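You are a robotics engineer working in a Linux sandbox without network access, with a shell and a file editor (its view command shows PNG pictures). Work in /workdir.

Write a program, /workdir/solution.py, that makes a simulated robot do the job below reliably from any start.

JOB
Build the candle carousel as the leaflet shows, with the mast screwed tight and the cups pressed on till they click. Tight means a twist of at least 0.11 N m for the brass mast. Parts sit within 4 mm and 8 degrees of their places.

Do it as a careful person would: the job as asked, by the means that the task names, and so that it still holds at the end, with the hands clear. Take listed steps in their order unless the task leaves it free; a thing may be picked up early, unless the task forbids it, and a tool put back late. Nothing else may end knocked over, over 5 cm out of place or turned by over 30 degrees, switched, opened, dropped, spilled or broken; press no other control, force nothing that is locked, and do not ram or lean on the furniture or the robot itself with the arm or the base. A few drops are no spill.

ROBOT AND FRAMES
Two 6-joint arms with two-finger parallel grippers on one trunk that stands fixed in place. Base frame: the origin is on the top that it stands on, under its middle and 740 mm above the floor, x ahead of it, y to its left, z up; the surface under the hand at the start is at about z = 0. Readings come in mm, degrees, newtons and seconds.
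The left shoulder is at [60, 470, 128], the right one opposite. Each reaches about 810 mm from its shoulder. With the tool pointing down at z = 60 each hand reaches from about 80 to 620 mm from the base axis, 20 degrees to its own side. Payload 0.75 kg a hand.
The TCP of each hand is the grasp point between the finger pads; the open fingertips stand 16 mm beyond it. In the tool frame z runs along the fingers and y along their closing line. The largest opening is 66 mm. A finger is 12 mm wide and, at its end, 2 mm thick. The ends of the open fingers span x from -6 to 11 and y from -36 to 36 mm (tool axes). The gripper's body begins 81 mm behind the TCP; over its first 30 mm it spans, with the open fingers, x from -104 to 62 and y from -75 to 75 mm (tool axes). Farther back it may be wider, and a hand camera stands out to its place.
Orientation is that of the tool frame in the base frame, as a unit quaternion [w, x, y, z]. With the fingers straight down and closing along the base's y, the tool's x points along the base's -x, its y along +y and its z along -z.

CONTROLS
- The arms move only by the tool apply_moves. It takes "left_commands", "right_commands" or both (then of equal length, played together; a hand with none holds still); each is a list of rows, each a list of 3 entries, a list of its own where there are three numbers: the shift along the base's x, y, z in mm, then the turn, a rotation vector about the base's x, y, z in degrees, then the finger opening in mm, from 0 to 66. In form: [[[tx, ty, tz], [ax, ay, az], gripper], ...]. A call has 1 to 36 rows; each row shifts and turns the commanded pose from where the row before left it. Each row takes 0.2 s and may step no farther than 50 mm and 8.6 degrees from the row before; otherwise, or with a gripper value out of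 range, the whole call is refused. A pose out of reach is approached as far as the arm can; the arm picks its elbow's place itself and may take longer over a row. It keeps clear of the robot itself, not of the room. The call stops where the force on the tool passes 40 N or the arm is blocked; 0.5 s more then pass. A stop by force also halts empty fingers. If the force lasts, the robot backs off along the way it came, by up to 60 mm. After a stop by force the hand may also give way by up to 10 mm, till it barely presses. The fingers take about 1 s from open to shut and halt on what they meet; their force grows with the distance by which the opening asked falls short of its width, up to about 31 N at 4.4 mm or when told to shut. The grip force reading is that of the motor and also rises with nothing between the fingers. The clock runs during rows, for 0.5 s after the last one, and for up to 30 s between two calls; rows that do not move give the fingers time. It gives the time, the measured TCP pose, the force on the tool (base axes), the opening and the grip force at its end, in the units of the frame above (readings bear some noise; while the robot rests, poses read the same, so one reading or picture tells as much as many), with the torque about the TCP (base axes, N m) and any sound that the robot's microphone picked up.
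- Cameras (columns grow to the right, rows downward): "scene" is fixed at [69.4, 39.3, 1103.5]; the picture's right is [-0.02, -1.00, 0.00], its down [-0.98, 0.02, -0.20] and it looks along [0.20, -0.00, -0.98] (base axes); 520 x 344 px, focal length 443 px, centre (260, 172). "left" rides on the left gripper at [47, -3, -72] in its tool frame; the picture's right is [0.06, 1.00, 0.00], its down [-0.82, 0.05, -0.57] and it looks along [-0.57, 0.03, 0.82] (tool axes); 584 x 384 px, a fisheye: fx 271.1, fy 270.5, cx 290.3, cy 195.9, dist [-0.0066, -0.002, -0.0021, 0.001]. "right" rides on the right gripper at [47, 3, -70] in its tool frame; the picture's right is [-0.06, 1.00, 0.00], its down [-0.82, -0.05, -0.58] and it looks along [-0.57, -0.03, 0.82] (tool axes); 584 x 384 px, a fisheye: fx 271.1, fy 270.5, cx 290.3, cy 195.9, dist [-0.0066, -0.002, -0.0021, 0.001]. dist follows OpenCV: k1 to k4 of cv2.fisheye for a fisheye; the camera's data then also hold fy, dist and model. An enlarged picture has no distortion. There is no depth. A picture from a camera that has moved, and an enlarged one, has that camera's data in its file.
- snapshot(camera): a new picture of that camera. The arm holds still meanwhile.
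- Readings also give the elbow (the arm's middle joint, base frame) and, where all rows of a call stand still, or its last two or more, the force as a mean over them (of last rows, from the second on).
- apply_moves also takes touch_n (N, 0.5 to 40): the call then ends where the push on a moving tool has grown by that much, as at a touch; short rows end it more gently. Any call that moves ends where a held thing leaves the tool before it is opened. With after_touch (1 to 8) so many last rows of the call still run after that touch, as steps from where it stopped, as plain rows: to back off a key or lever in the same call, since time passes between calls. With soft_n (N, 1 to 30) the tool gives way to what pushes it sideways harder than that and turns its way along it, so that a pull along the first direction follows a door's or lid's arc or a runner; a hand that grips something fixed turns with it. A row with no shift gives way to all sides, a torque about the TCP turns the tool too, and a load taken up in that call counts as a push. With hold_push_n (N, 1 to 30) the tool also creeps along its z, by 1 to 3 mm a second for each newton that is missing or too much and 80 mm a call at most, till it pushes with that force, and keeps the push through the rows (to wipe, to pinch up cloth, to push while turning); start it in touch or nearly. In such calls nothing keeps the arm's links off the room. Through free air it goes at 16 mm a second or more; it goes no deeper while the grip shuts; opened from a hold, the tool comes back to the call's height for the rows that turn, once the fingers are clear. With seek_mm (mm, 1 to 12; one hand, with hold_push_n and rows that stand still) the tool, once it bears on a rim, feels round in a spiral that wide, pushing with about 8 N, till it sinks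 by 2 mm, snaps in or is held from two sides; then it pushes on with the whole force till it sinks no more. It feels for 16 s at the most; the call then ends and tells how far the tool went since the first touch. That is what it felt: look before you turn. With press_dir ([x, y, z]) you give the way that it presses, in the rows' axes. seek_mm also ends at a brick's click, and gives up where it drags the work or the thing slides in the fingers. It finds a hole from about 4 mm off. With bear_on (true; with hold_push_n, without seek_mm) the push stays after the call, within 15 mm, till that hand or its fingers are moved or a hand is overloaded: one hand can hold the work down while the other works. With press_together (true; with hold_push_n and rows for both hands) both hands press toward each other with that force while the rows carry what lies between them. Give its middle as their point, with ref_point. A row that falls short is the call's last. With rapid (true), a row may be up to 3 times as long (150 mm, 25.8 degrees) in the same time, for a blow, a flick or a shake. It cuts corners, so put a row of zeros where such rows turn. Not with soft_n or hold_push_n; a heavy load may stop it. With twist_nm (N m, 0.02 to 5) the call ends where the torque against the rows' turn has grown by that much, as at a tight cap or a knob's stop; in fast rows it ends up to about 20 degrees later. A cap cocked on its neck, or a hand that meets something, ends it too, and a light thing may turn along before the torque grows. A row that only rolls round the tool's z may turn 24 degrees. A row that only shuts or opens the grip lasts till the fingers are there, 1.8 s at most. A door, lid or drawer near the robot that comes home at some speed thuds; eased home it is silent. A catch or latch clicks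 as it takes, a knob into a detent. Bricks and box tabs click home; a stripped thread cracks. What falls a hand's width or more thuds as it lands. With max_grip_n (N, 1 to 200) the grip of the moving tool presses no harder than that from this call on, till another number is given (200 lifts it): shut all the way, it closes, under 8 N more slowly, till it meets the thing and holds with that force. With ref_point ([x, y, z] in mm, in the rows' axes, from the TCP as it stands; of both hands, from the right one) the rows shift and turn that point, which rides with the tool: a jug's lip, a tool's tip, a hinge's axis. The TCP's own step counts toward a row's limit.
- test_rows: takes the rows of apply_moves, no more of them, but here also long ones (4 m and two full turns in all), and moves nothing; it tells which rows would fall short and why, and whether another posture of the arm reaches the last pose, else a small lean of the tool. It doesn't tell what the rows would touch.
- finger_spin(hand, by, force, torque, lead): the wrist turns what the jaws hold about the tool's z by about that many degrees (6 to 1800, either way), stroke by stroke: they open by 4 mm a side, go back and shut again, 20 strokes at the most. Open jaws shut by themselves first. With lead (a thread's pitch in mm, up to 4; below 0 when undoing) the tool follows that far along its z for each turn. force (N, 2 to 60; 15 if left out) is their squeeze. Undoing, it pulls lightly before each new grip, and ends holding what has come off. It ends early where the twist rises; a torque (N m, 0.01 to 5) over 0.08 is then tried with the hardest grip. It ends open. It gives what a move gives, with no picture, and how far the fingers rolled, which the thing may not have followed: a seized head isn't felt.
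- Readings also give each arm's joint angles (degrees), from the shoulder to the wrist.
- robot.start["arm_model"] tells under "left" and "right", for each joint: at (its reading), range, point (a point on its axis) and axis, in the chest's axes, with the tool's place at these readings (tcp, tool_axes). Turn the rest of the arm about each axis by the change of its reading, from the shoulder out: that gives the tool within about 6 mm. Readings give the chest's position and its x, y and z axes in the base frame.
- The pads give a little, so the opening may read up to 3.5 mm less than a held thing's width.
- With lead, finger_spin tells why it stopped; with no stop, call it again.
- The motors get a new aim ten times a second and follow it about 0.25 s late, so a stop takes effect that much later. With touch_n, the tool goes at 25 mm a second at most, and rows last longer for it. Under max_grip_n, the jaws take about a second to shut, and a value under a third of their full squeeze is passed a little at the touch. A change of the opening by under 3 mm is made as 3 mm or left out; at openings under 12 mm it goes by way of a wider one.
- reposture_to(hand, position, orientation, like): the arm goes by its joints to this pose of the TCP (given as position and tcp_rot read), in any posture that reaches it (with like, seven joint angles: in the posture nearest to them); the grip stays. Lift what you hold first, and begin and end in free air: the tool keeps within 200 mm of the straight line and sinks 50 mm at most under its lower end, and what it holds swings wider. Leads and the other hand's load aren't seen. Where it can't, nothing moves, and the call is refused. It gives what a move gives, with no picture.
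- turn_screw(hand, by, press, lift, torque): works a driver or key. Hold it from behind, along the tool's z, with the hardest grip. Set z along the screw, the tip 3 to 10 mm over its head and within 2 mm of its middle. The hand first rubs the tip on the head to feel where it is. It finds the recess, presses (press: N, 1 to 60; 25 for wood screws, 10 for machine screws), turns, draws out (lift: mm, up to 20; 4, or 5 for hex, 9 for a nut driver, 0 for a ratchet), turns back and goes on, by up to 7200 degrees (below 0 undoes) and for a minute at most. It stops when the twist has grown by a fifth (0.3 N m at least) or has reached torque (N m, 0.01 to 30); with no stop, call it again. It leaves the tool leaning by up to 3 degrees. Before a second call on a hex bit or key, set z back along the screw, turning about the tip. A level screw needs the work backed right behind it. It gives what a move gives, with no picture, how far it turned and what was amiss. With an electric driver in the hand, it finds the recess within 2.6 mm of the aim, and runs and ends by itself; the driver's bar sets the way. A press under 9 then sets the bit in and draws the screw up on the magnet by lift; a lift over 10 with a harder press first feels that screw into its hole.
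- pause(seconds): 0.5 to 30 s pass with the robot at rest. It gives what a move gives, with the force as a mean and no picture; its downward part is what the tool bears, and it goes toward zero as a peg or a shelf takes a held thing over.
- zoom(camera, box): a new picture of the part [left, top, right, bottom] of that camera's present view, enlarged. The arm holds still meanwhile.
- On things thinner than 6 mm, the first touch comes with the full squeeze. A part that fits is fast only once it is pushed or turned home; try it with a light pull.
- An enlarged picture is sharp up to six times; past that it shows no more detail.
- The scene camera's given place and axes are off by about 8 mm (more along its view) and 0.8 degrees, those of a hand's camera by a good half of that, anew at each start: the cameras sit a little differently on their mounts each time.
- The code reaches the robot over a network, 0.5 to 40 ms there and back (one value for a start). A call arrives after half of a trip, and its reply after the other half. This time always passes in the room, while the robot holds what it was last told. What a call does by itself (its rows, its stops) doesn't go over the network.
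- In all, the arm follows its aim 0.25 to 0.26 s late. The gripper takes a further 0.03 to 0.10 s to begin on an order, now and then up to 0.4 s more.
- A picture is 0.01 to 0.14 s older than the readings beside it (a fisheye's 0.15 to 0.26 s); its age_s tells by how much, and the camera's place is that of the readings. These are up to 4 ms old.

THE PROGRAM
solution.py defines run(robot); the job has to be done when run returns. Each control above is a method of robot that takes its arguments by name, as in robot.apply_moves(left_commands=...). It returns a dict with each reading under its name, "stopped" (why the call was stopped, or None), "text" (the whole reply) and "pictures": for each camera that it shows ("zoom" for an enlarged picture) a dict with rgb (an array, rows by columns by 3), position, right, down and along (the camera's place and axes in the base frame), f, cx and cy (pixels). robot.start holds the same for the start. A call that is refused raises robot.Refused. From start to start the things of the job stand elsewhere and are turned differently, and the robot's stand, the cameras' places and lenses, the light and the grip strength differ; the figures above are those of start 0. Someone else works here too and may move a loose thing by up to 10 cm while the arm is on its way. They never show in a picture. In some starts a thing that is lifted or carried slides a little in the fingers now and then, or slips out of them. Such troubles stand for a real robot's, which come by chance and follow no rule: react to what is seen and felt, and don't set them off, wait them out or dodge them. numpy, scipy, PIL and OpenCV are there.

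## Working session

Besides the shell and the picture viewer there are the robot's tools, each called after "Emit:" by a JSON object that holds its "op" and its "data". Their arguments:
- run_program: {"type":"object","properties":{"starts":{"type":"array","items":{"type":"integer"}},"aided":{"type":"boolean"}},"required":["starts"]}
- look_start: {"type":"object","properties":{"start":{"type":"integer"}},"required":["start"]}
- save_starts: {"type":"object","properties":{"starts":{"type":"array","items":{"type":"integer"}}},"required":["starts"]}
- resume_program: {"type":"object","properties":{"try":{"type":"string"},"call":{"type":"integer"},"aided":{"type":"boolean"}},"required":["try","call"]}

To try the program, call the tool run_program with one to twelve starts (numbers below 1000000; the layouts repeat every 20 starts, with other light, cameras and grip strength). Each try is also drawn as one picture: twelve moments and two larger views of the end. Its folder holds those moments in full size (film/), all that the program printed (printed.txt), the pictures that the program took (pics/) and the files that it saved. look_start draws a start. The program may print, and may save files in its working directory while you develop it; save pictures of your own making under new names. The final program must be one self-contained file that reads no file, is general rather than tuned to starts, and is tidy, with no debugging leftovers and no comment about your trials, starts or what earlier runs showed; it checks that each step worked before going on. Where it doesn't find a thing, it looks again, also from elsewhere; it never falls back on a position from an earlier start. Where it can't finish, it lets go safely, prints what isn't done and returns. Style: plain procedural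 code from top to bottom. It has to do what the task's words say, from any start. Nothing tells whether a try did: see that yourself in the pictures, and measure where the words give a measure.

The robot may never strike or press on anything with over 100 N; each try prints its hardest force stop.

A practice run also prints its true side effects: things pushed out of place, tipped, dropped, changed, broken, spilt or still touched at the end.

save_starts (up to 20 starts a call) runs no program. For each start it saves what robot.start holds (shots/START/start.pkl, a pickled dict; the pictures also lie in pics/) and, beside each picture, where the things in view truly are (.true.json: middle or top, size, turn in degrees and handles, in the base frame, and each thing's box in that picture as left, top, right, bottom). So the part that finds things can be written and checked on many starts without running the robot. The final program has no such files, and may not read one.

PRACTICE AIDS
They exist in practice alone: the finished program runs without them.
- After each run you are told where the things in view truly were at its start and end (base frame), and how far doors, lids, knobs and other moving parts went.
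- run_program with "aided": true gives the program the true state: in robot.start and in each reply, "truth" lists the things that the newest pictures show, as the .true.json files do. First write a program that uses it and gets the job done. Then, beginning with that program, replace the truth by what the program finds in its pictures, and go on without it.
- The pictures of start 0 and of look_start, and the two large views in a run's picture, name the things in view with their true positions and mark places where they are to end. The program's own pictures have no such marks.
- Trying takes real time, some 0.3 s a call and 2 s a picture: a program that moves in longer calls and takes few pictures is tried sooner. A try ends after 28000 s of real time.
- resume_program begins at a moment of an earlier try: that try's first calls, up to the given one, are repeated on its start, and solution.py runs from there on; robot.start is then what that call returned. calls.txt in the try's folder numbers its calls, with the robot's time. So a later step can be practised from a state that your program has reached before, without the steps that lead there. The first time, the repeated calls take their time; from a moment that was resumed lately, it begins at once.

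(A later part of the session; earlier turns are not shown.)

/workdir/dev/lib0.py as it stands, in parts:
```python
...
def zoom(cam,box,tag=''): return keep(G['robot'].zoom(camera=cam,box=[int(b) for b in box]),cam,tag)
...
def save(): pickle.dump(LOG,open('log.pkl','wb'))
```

View /tmp/tail0.png

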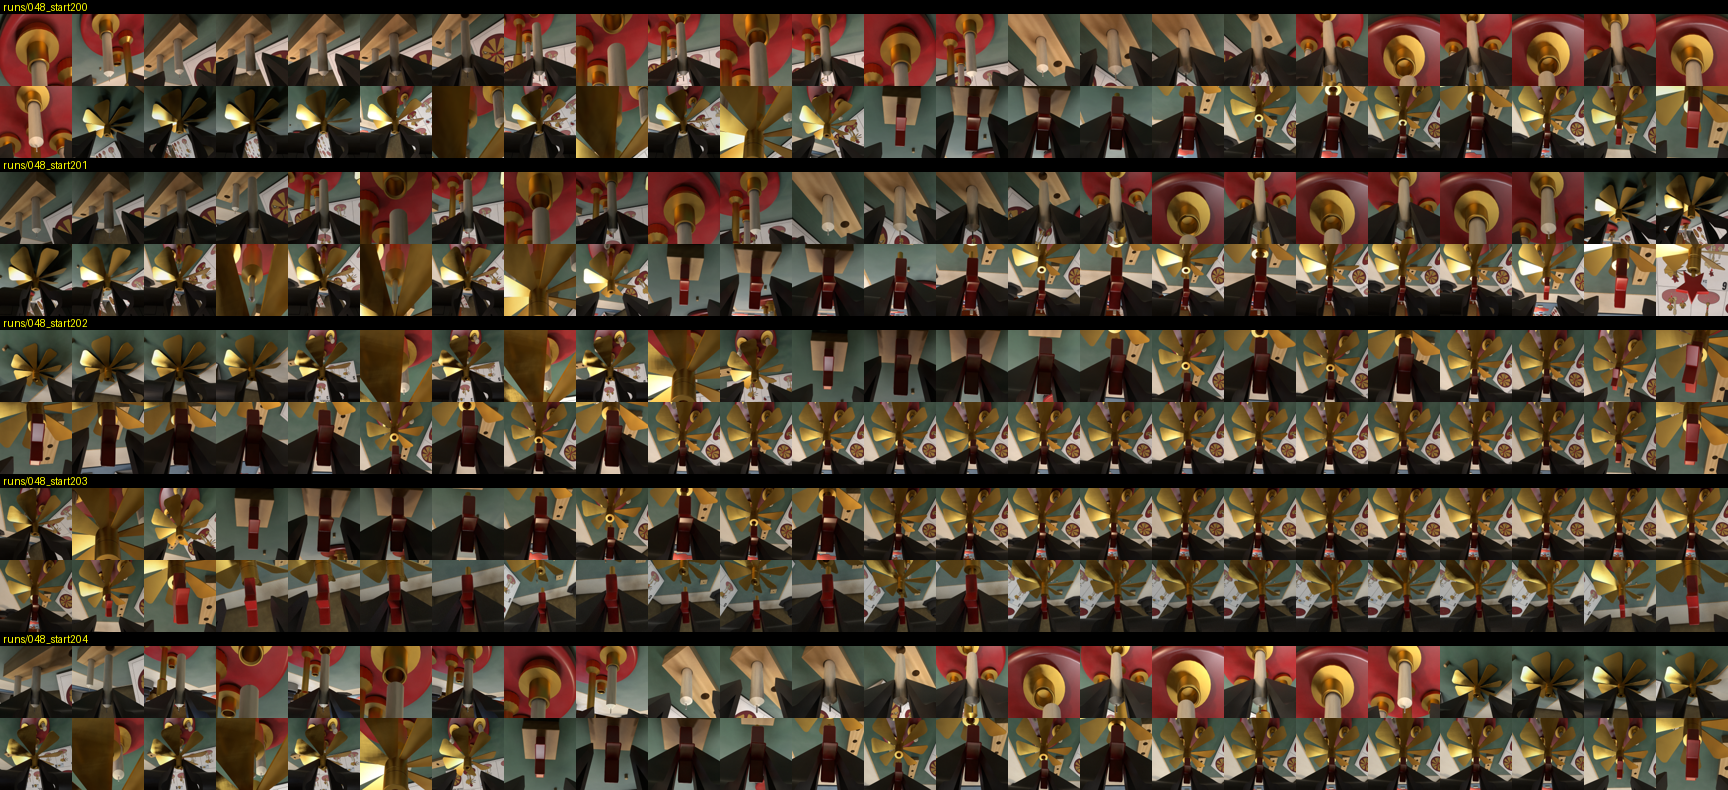

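View /tmp/tail1.png

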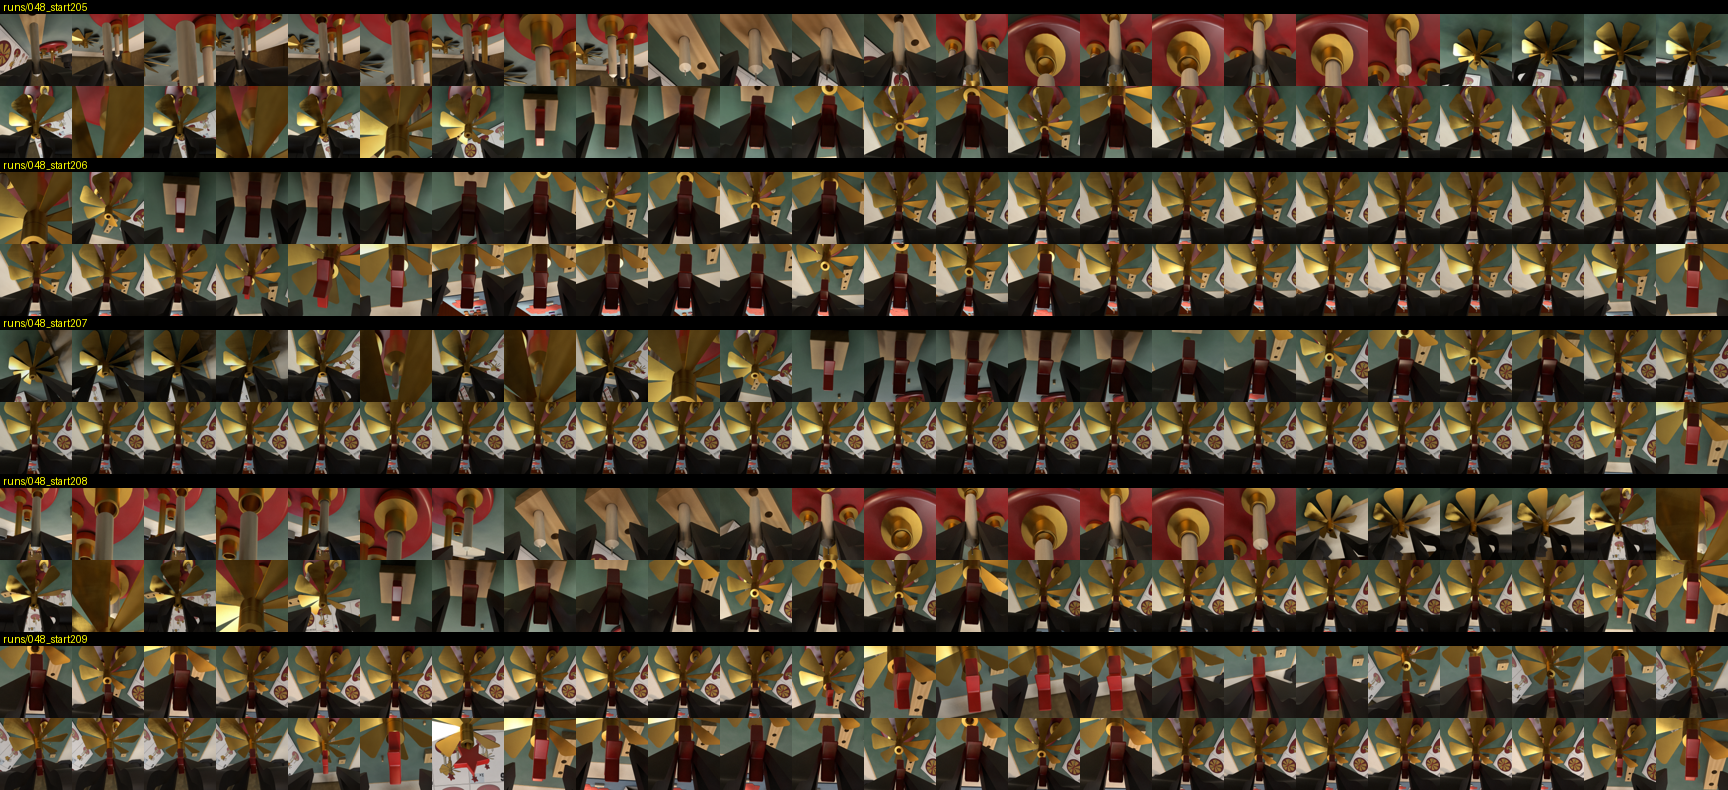

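View /tmp/tail2.png

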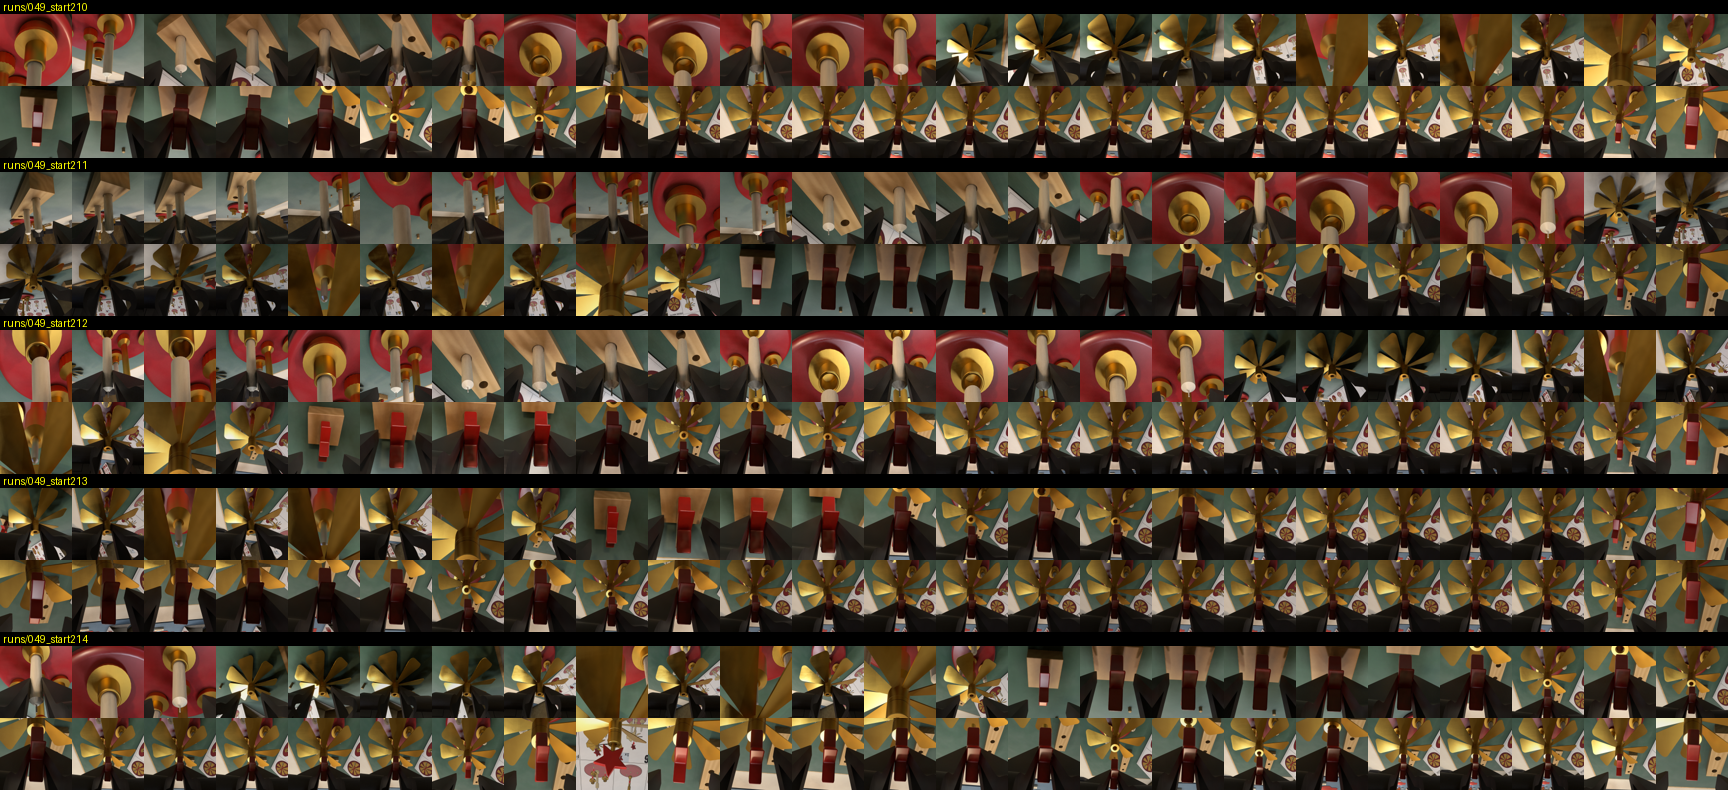

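View /tmp/tail3.png

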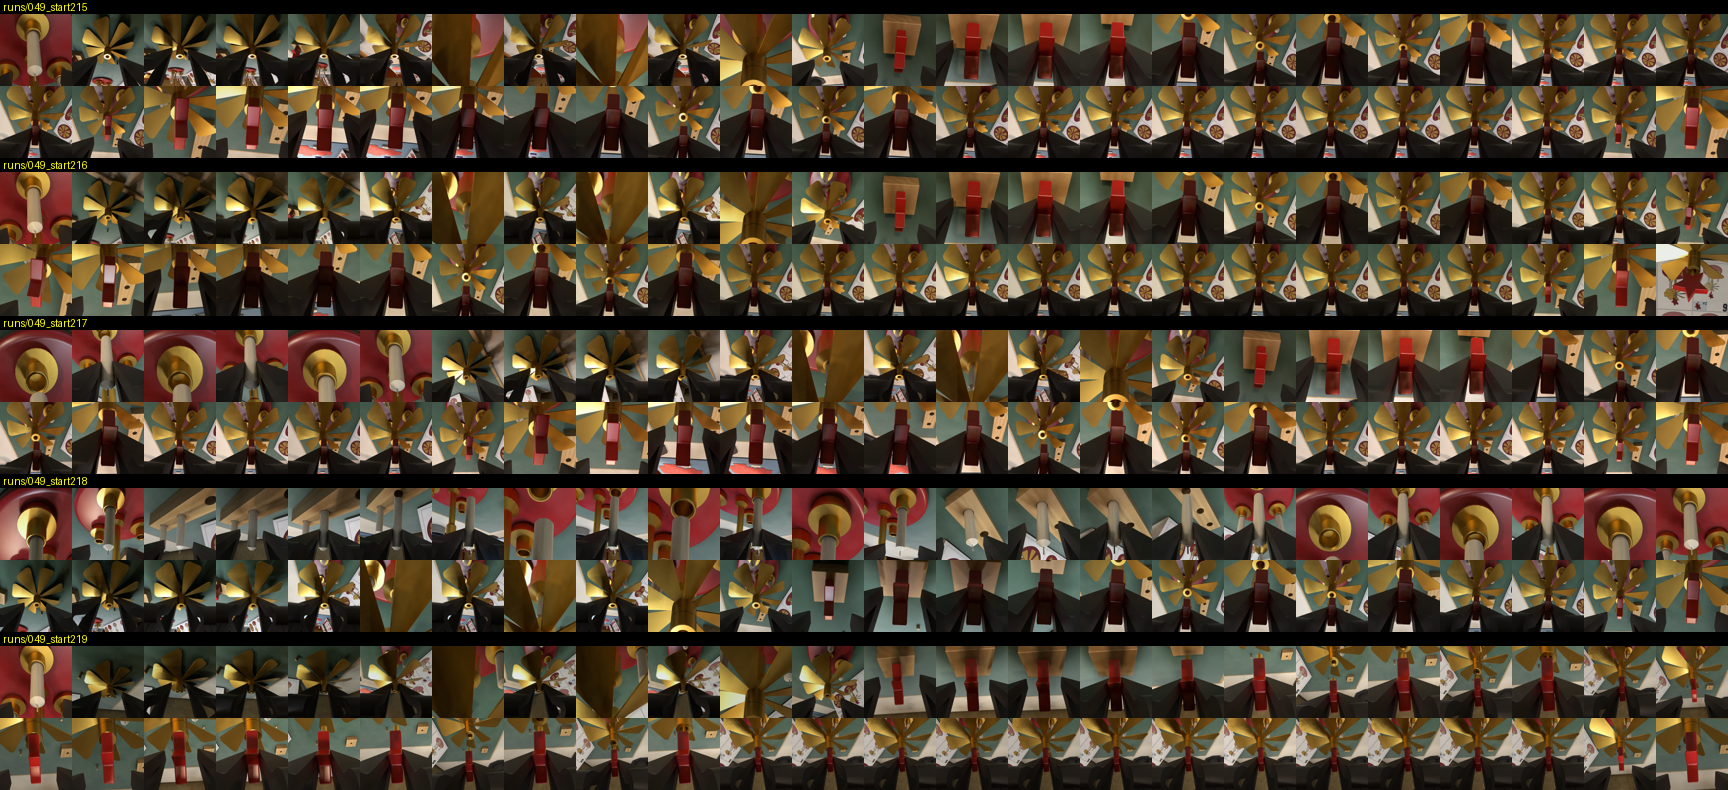

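```bash
cd /workdir; grep -n -B1 -A1 'anchor(hand)' solution.py; cat > /tmp/mid.py <<'E'
import sys,glob,os
from PIL import Image, ImageDraw
runs=sorted(glob.glob('runs/04[89]_start*'))
for part in range(5):
    W=64; cols=27; per=4
    S=Image.new('RGB',(cols*W,4*(per*W+14)))
    for r,d in enumerate(runs[part*4:part*4+4]):
        fs=sorted(glob.glob(d+'/pics/*zoom.png'))[18:-46][:cols*per]
        y0=r*(per*W+14)
        ImageDraw.Draw(S).text((3,y0+1),d+' %d'%len(fs),fill='yellow')
        for i,f in enumerate(fs):
            im=Image.open(f).convert('RGB'); im.thumbnail((W,W)); S.paste(im,((i%cols)*W,y0+14+(i//cols)*W))
    S.save(f'/tmp/mid{part}.png')
E
python3 /tmp/mid.py
```

```text
162-
163:def anchor(hand):
164-    """Tells the arm its whole pose anew, in free air, since rows only ever add to the last command."""
--
723-    if not ARM[hand].get("anchored"):
724:        anchor(hand)
725-    note_hanging(hand)
--
1539-    if not arm["anchored"]:
1540:        anchor(hand)
1541-    roll(hand, -150, 20)
```

View /tmp/mid0.png

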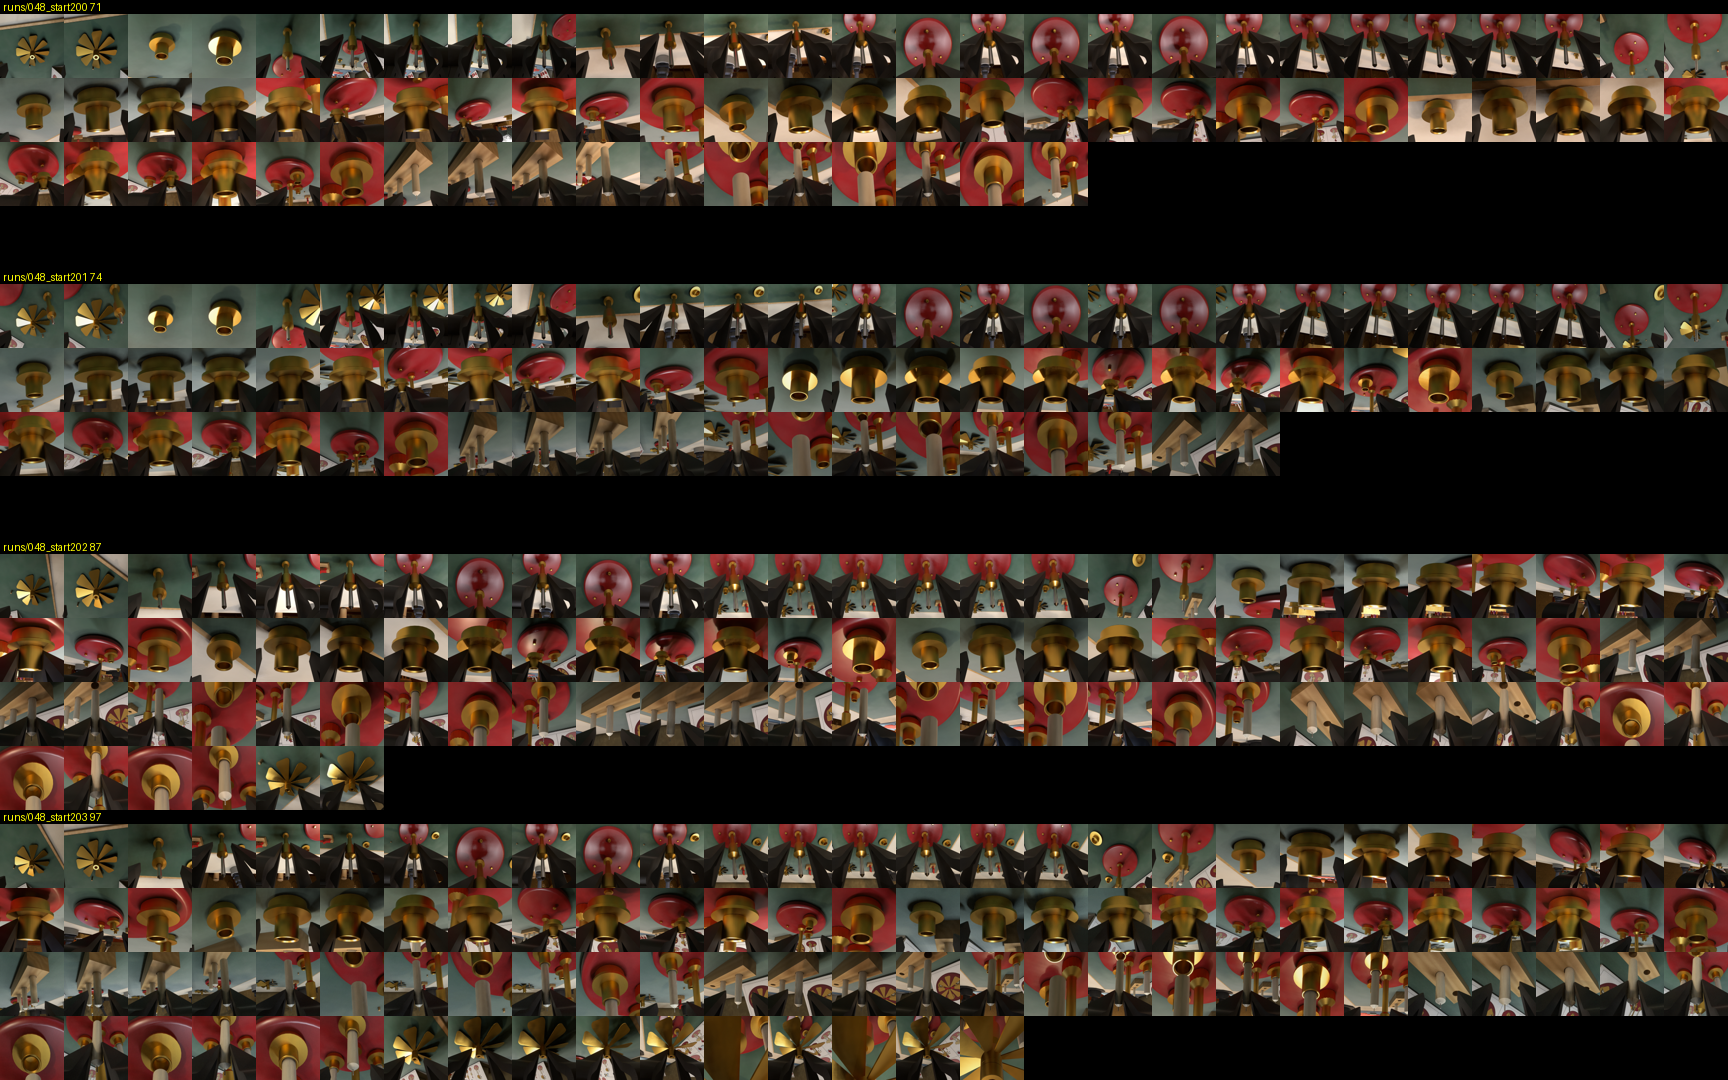

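View /tmp/mid1.png

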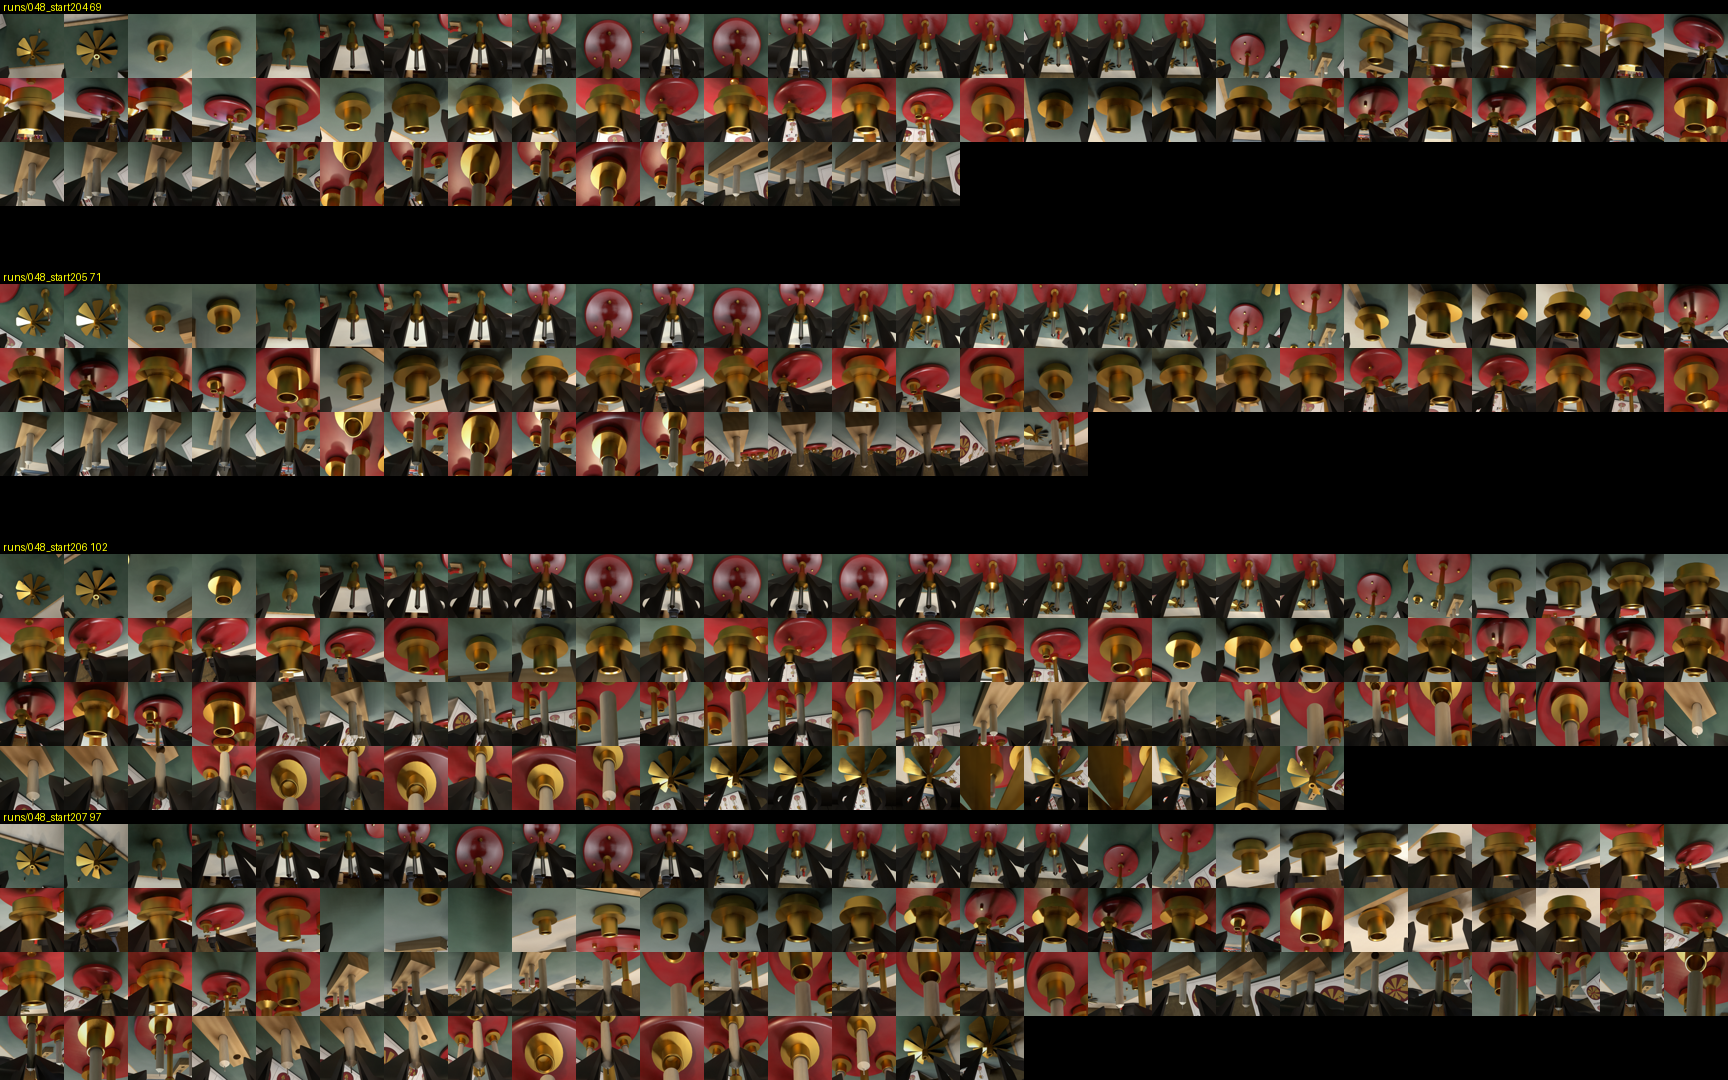

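View /tmp/mid2.png

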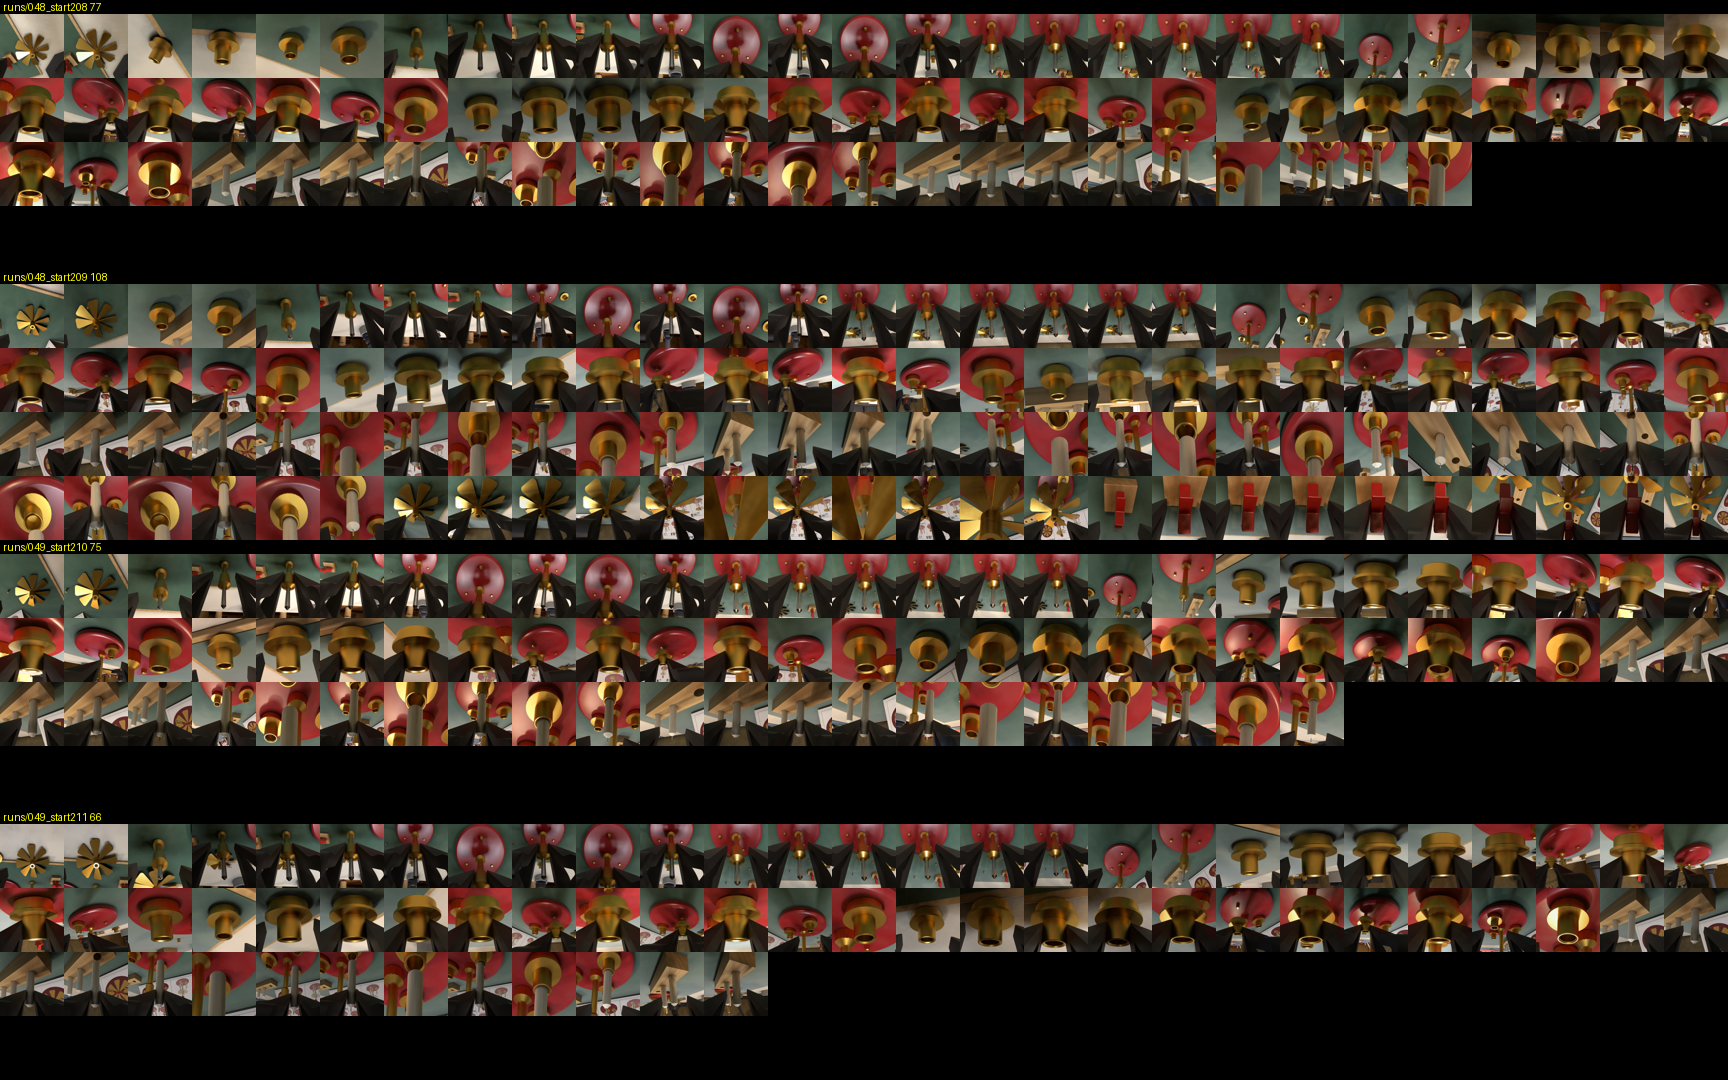

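View /tmp/mid3.png

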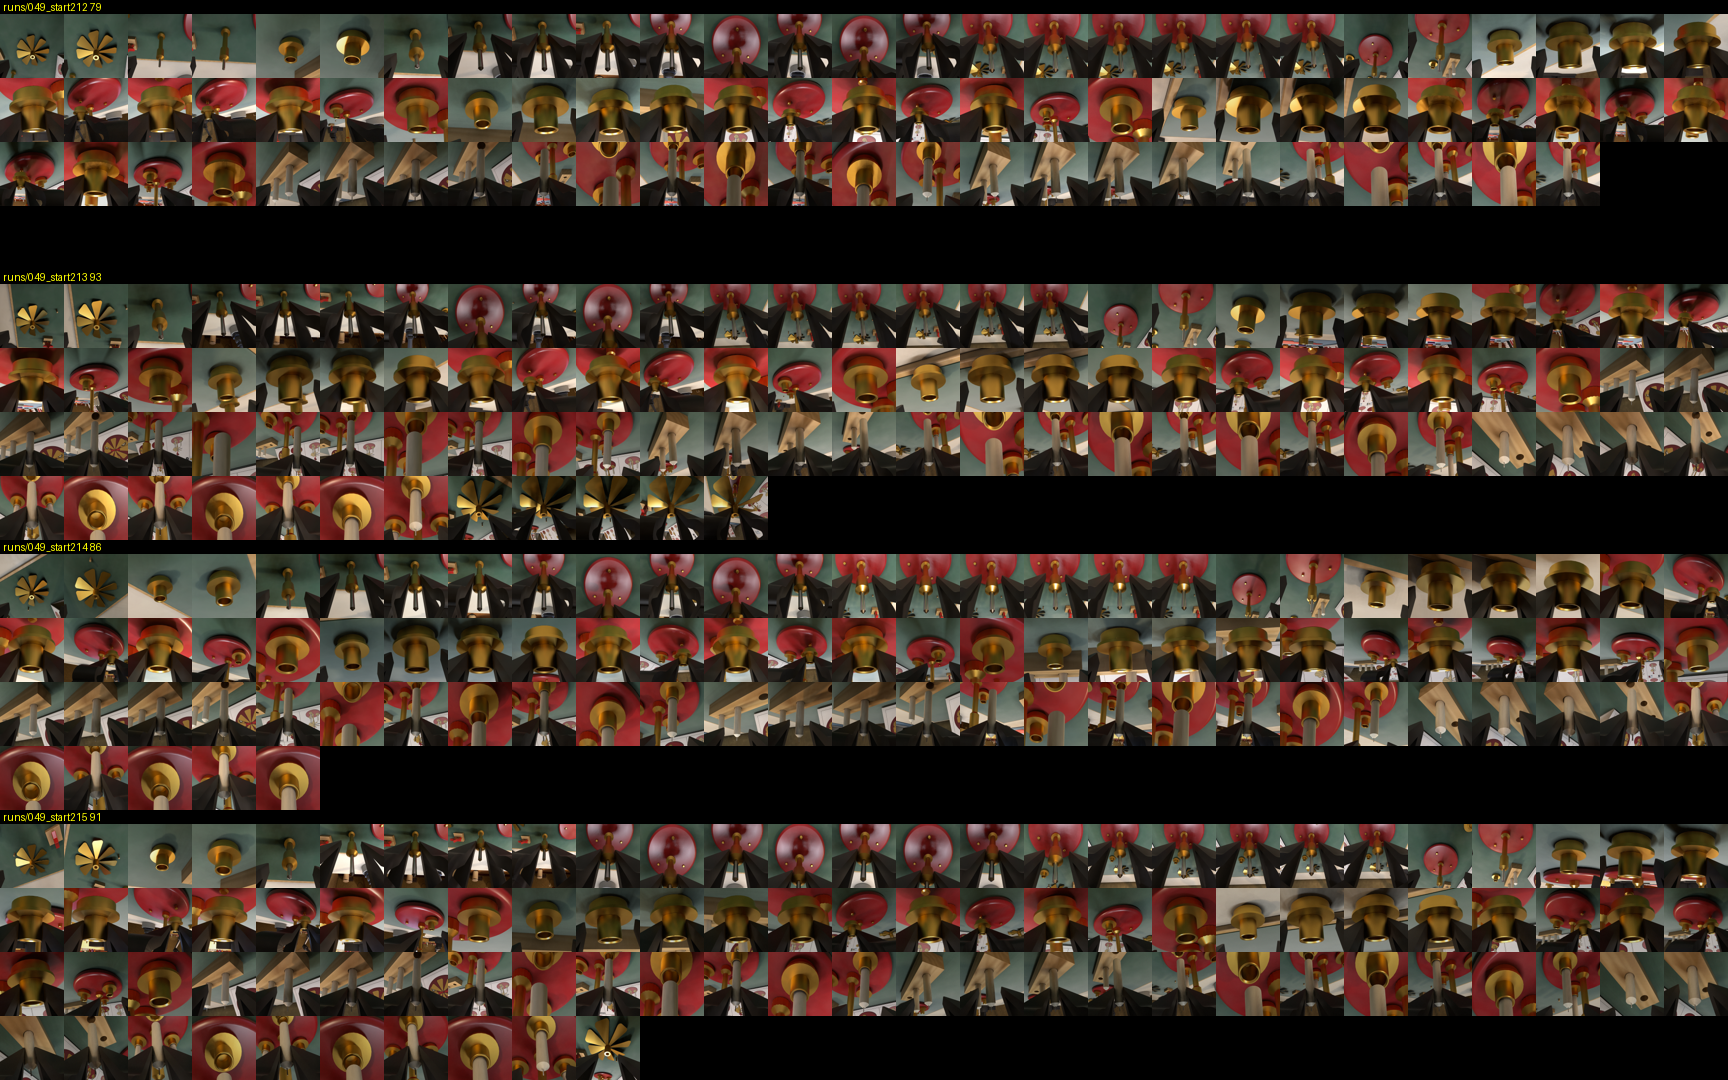

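View /tmp/mid4.png

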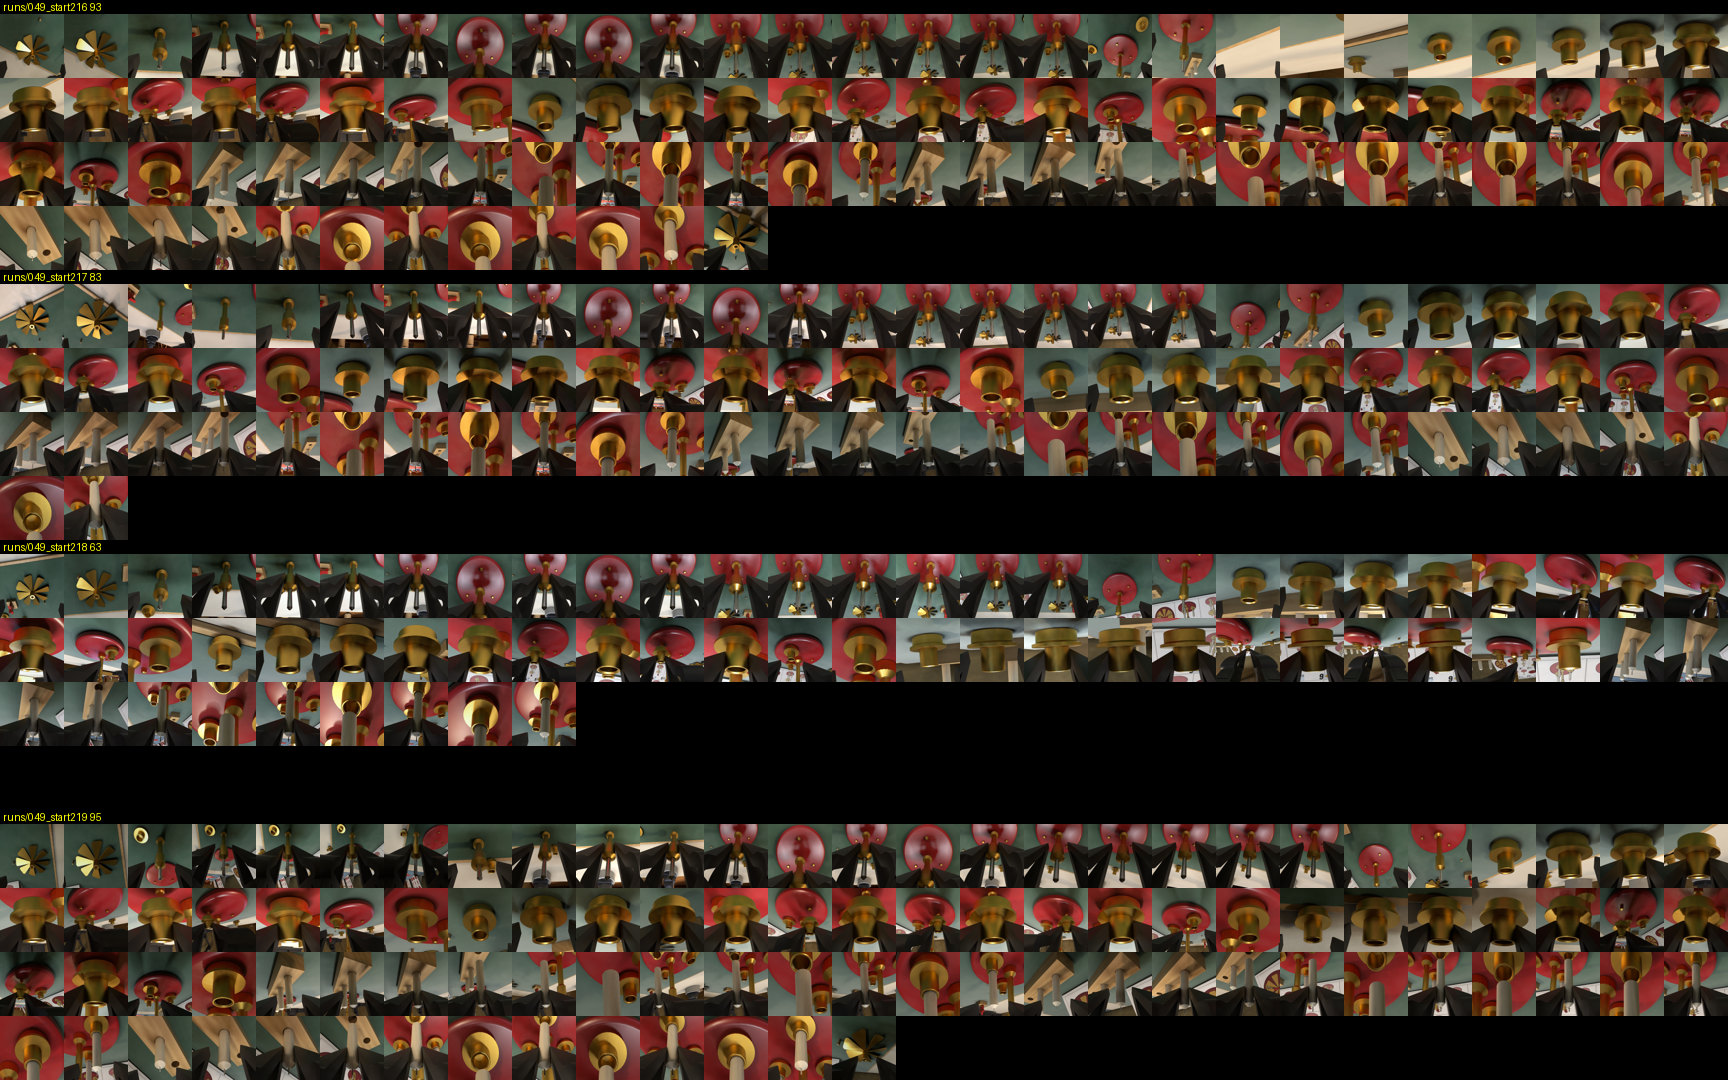

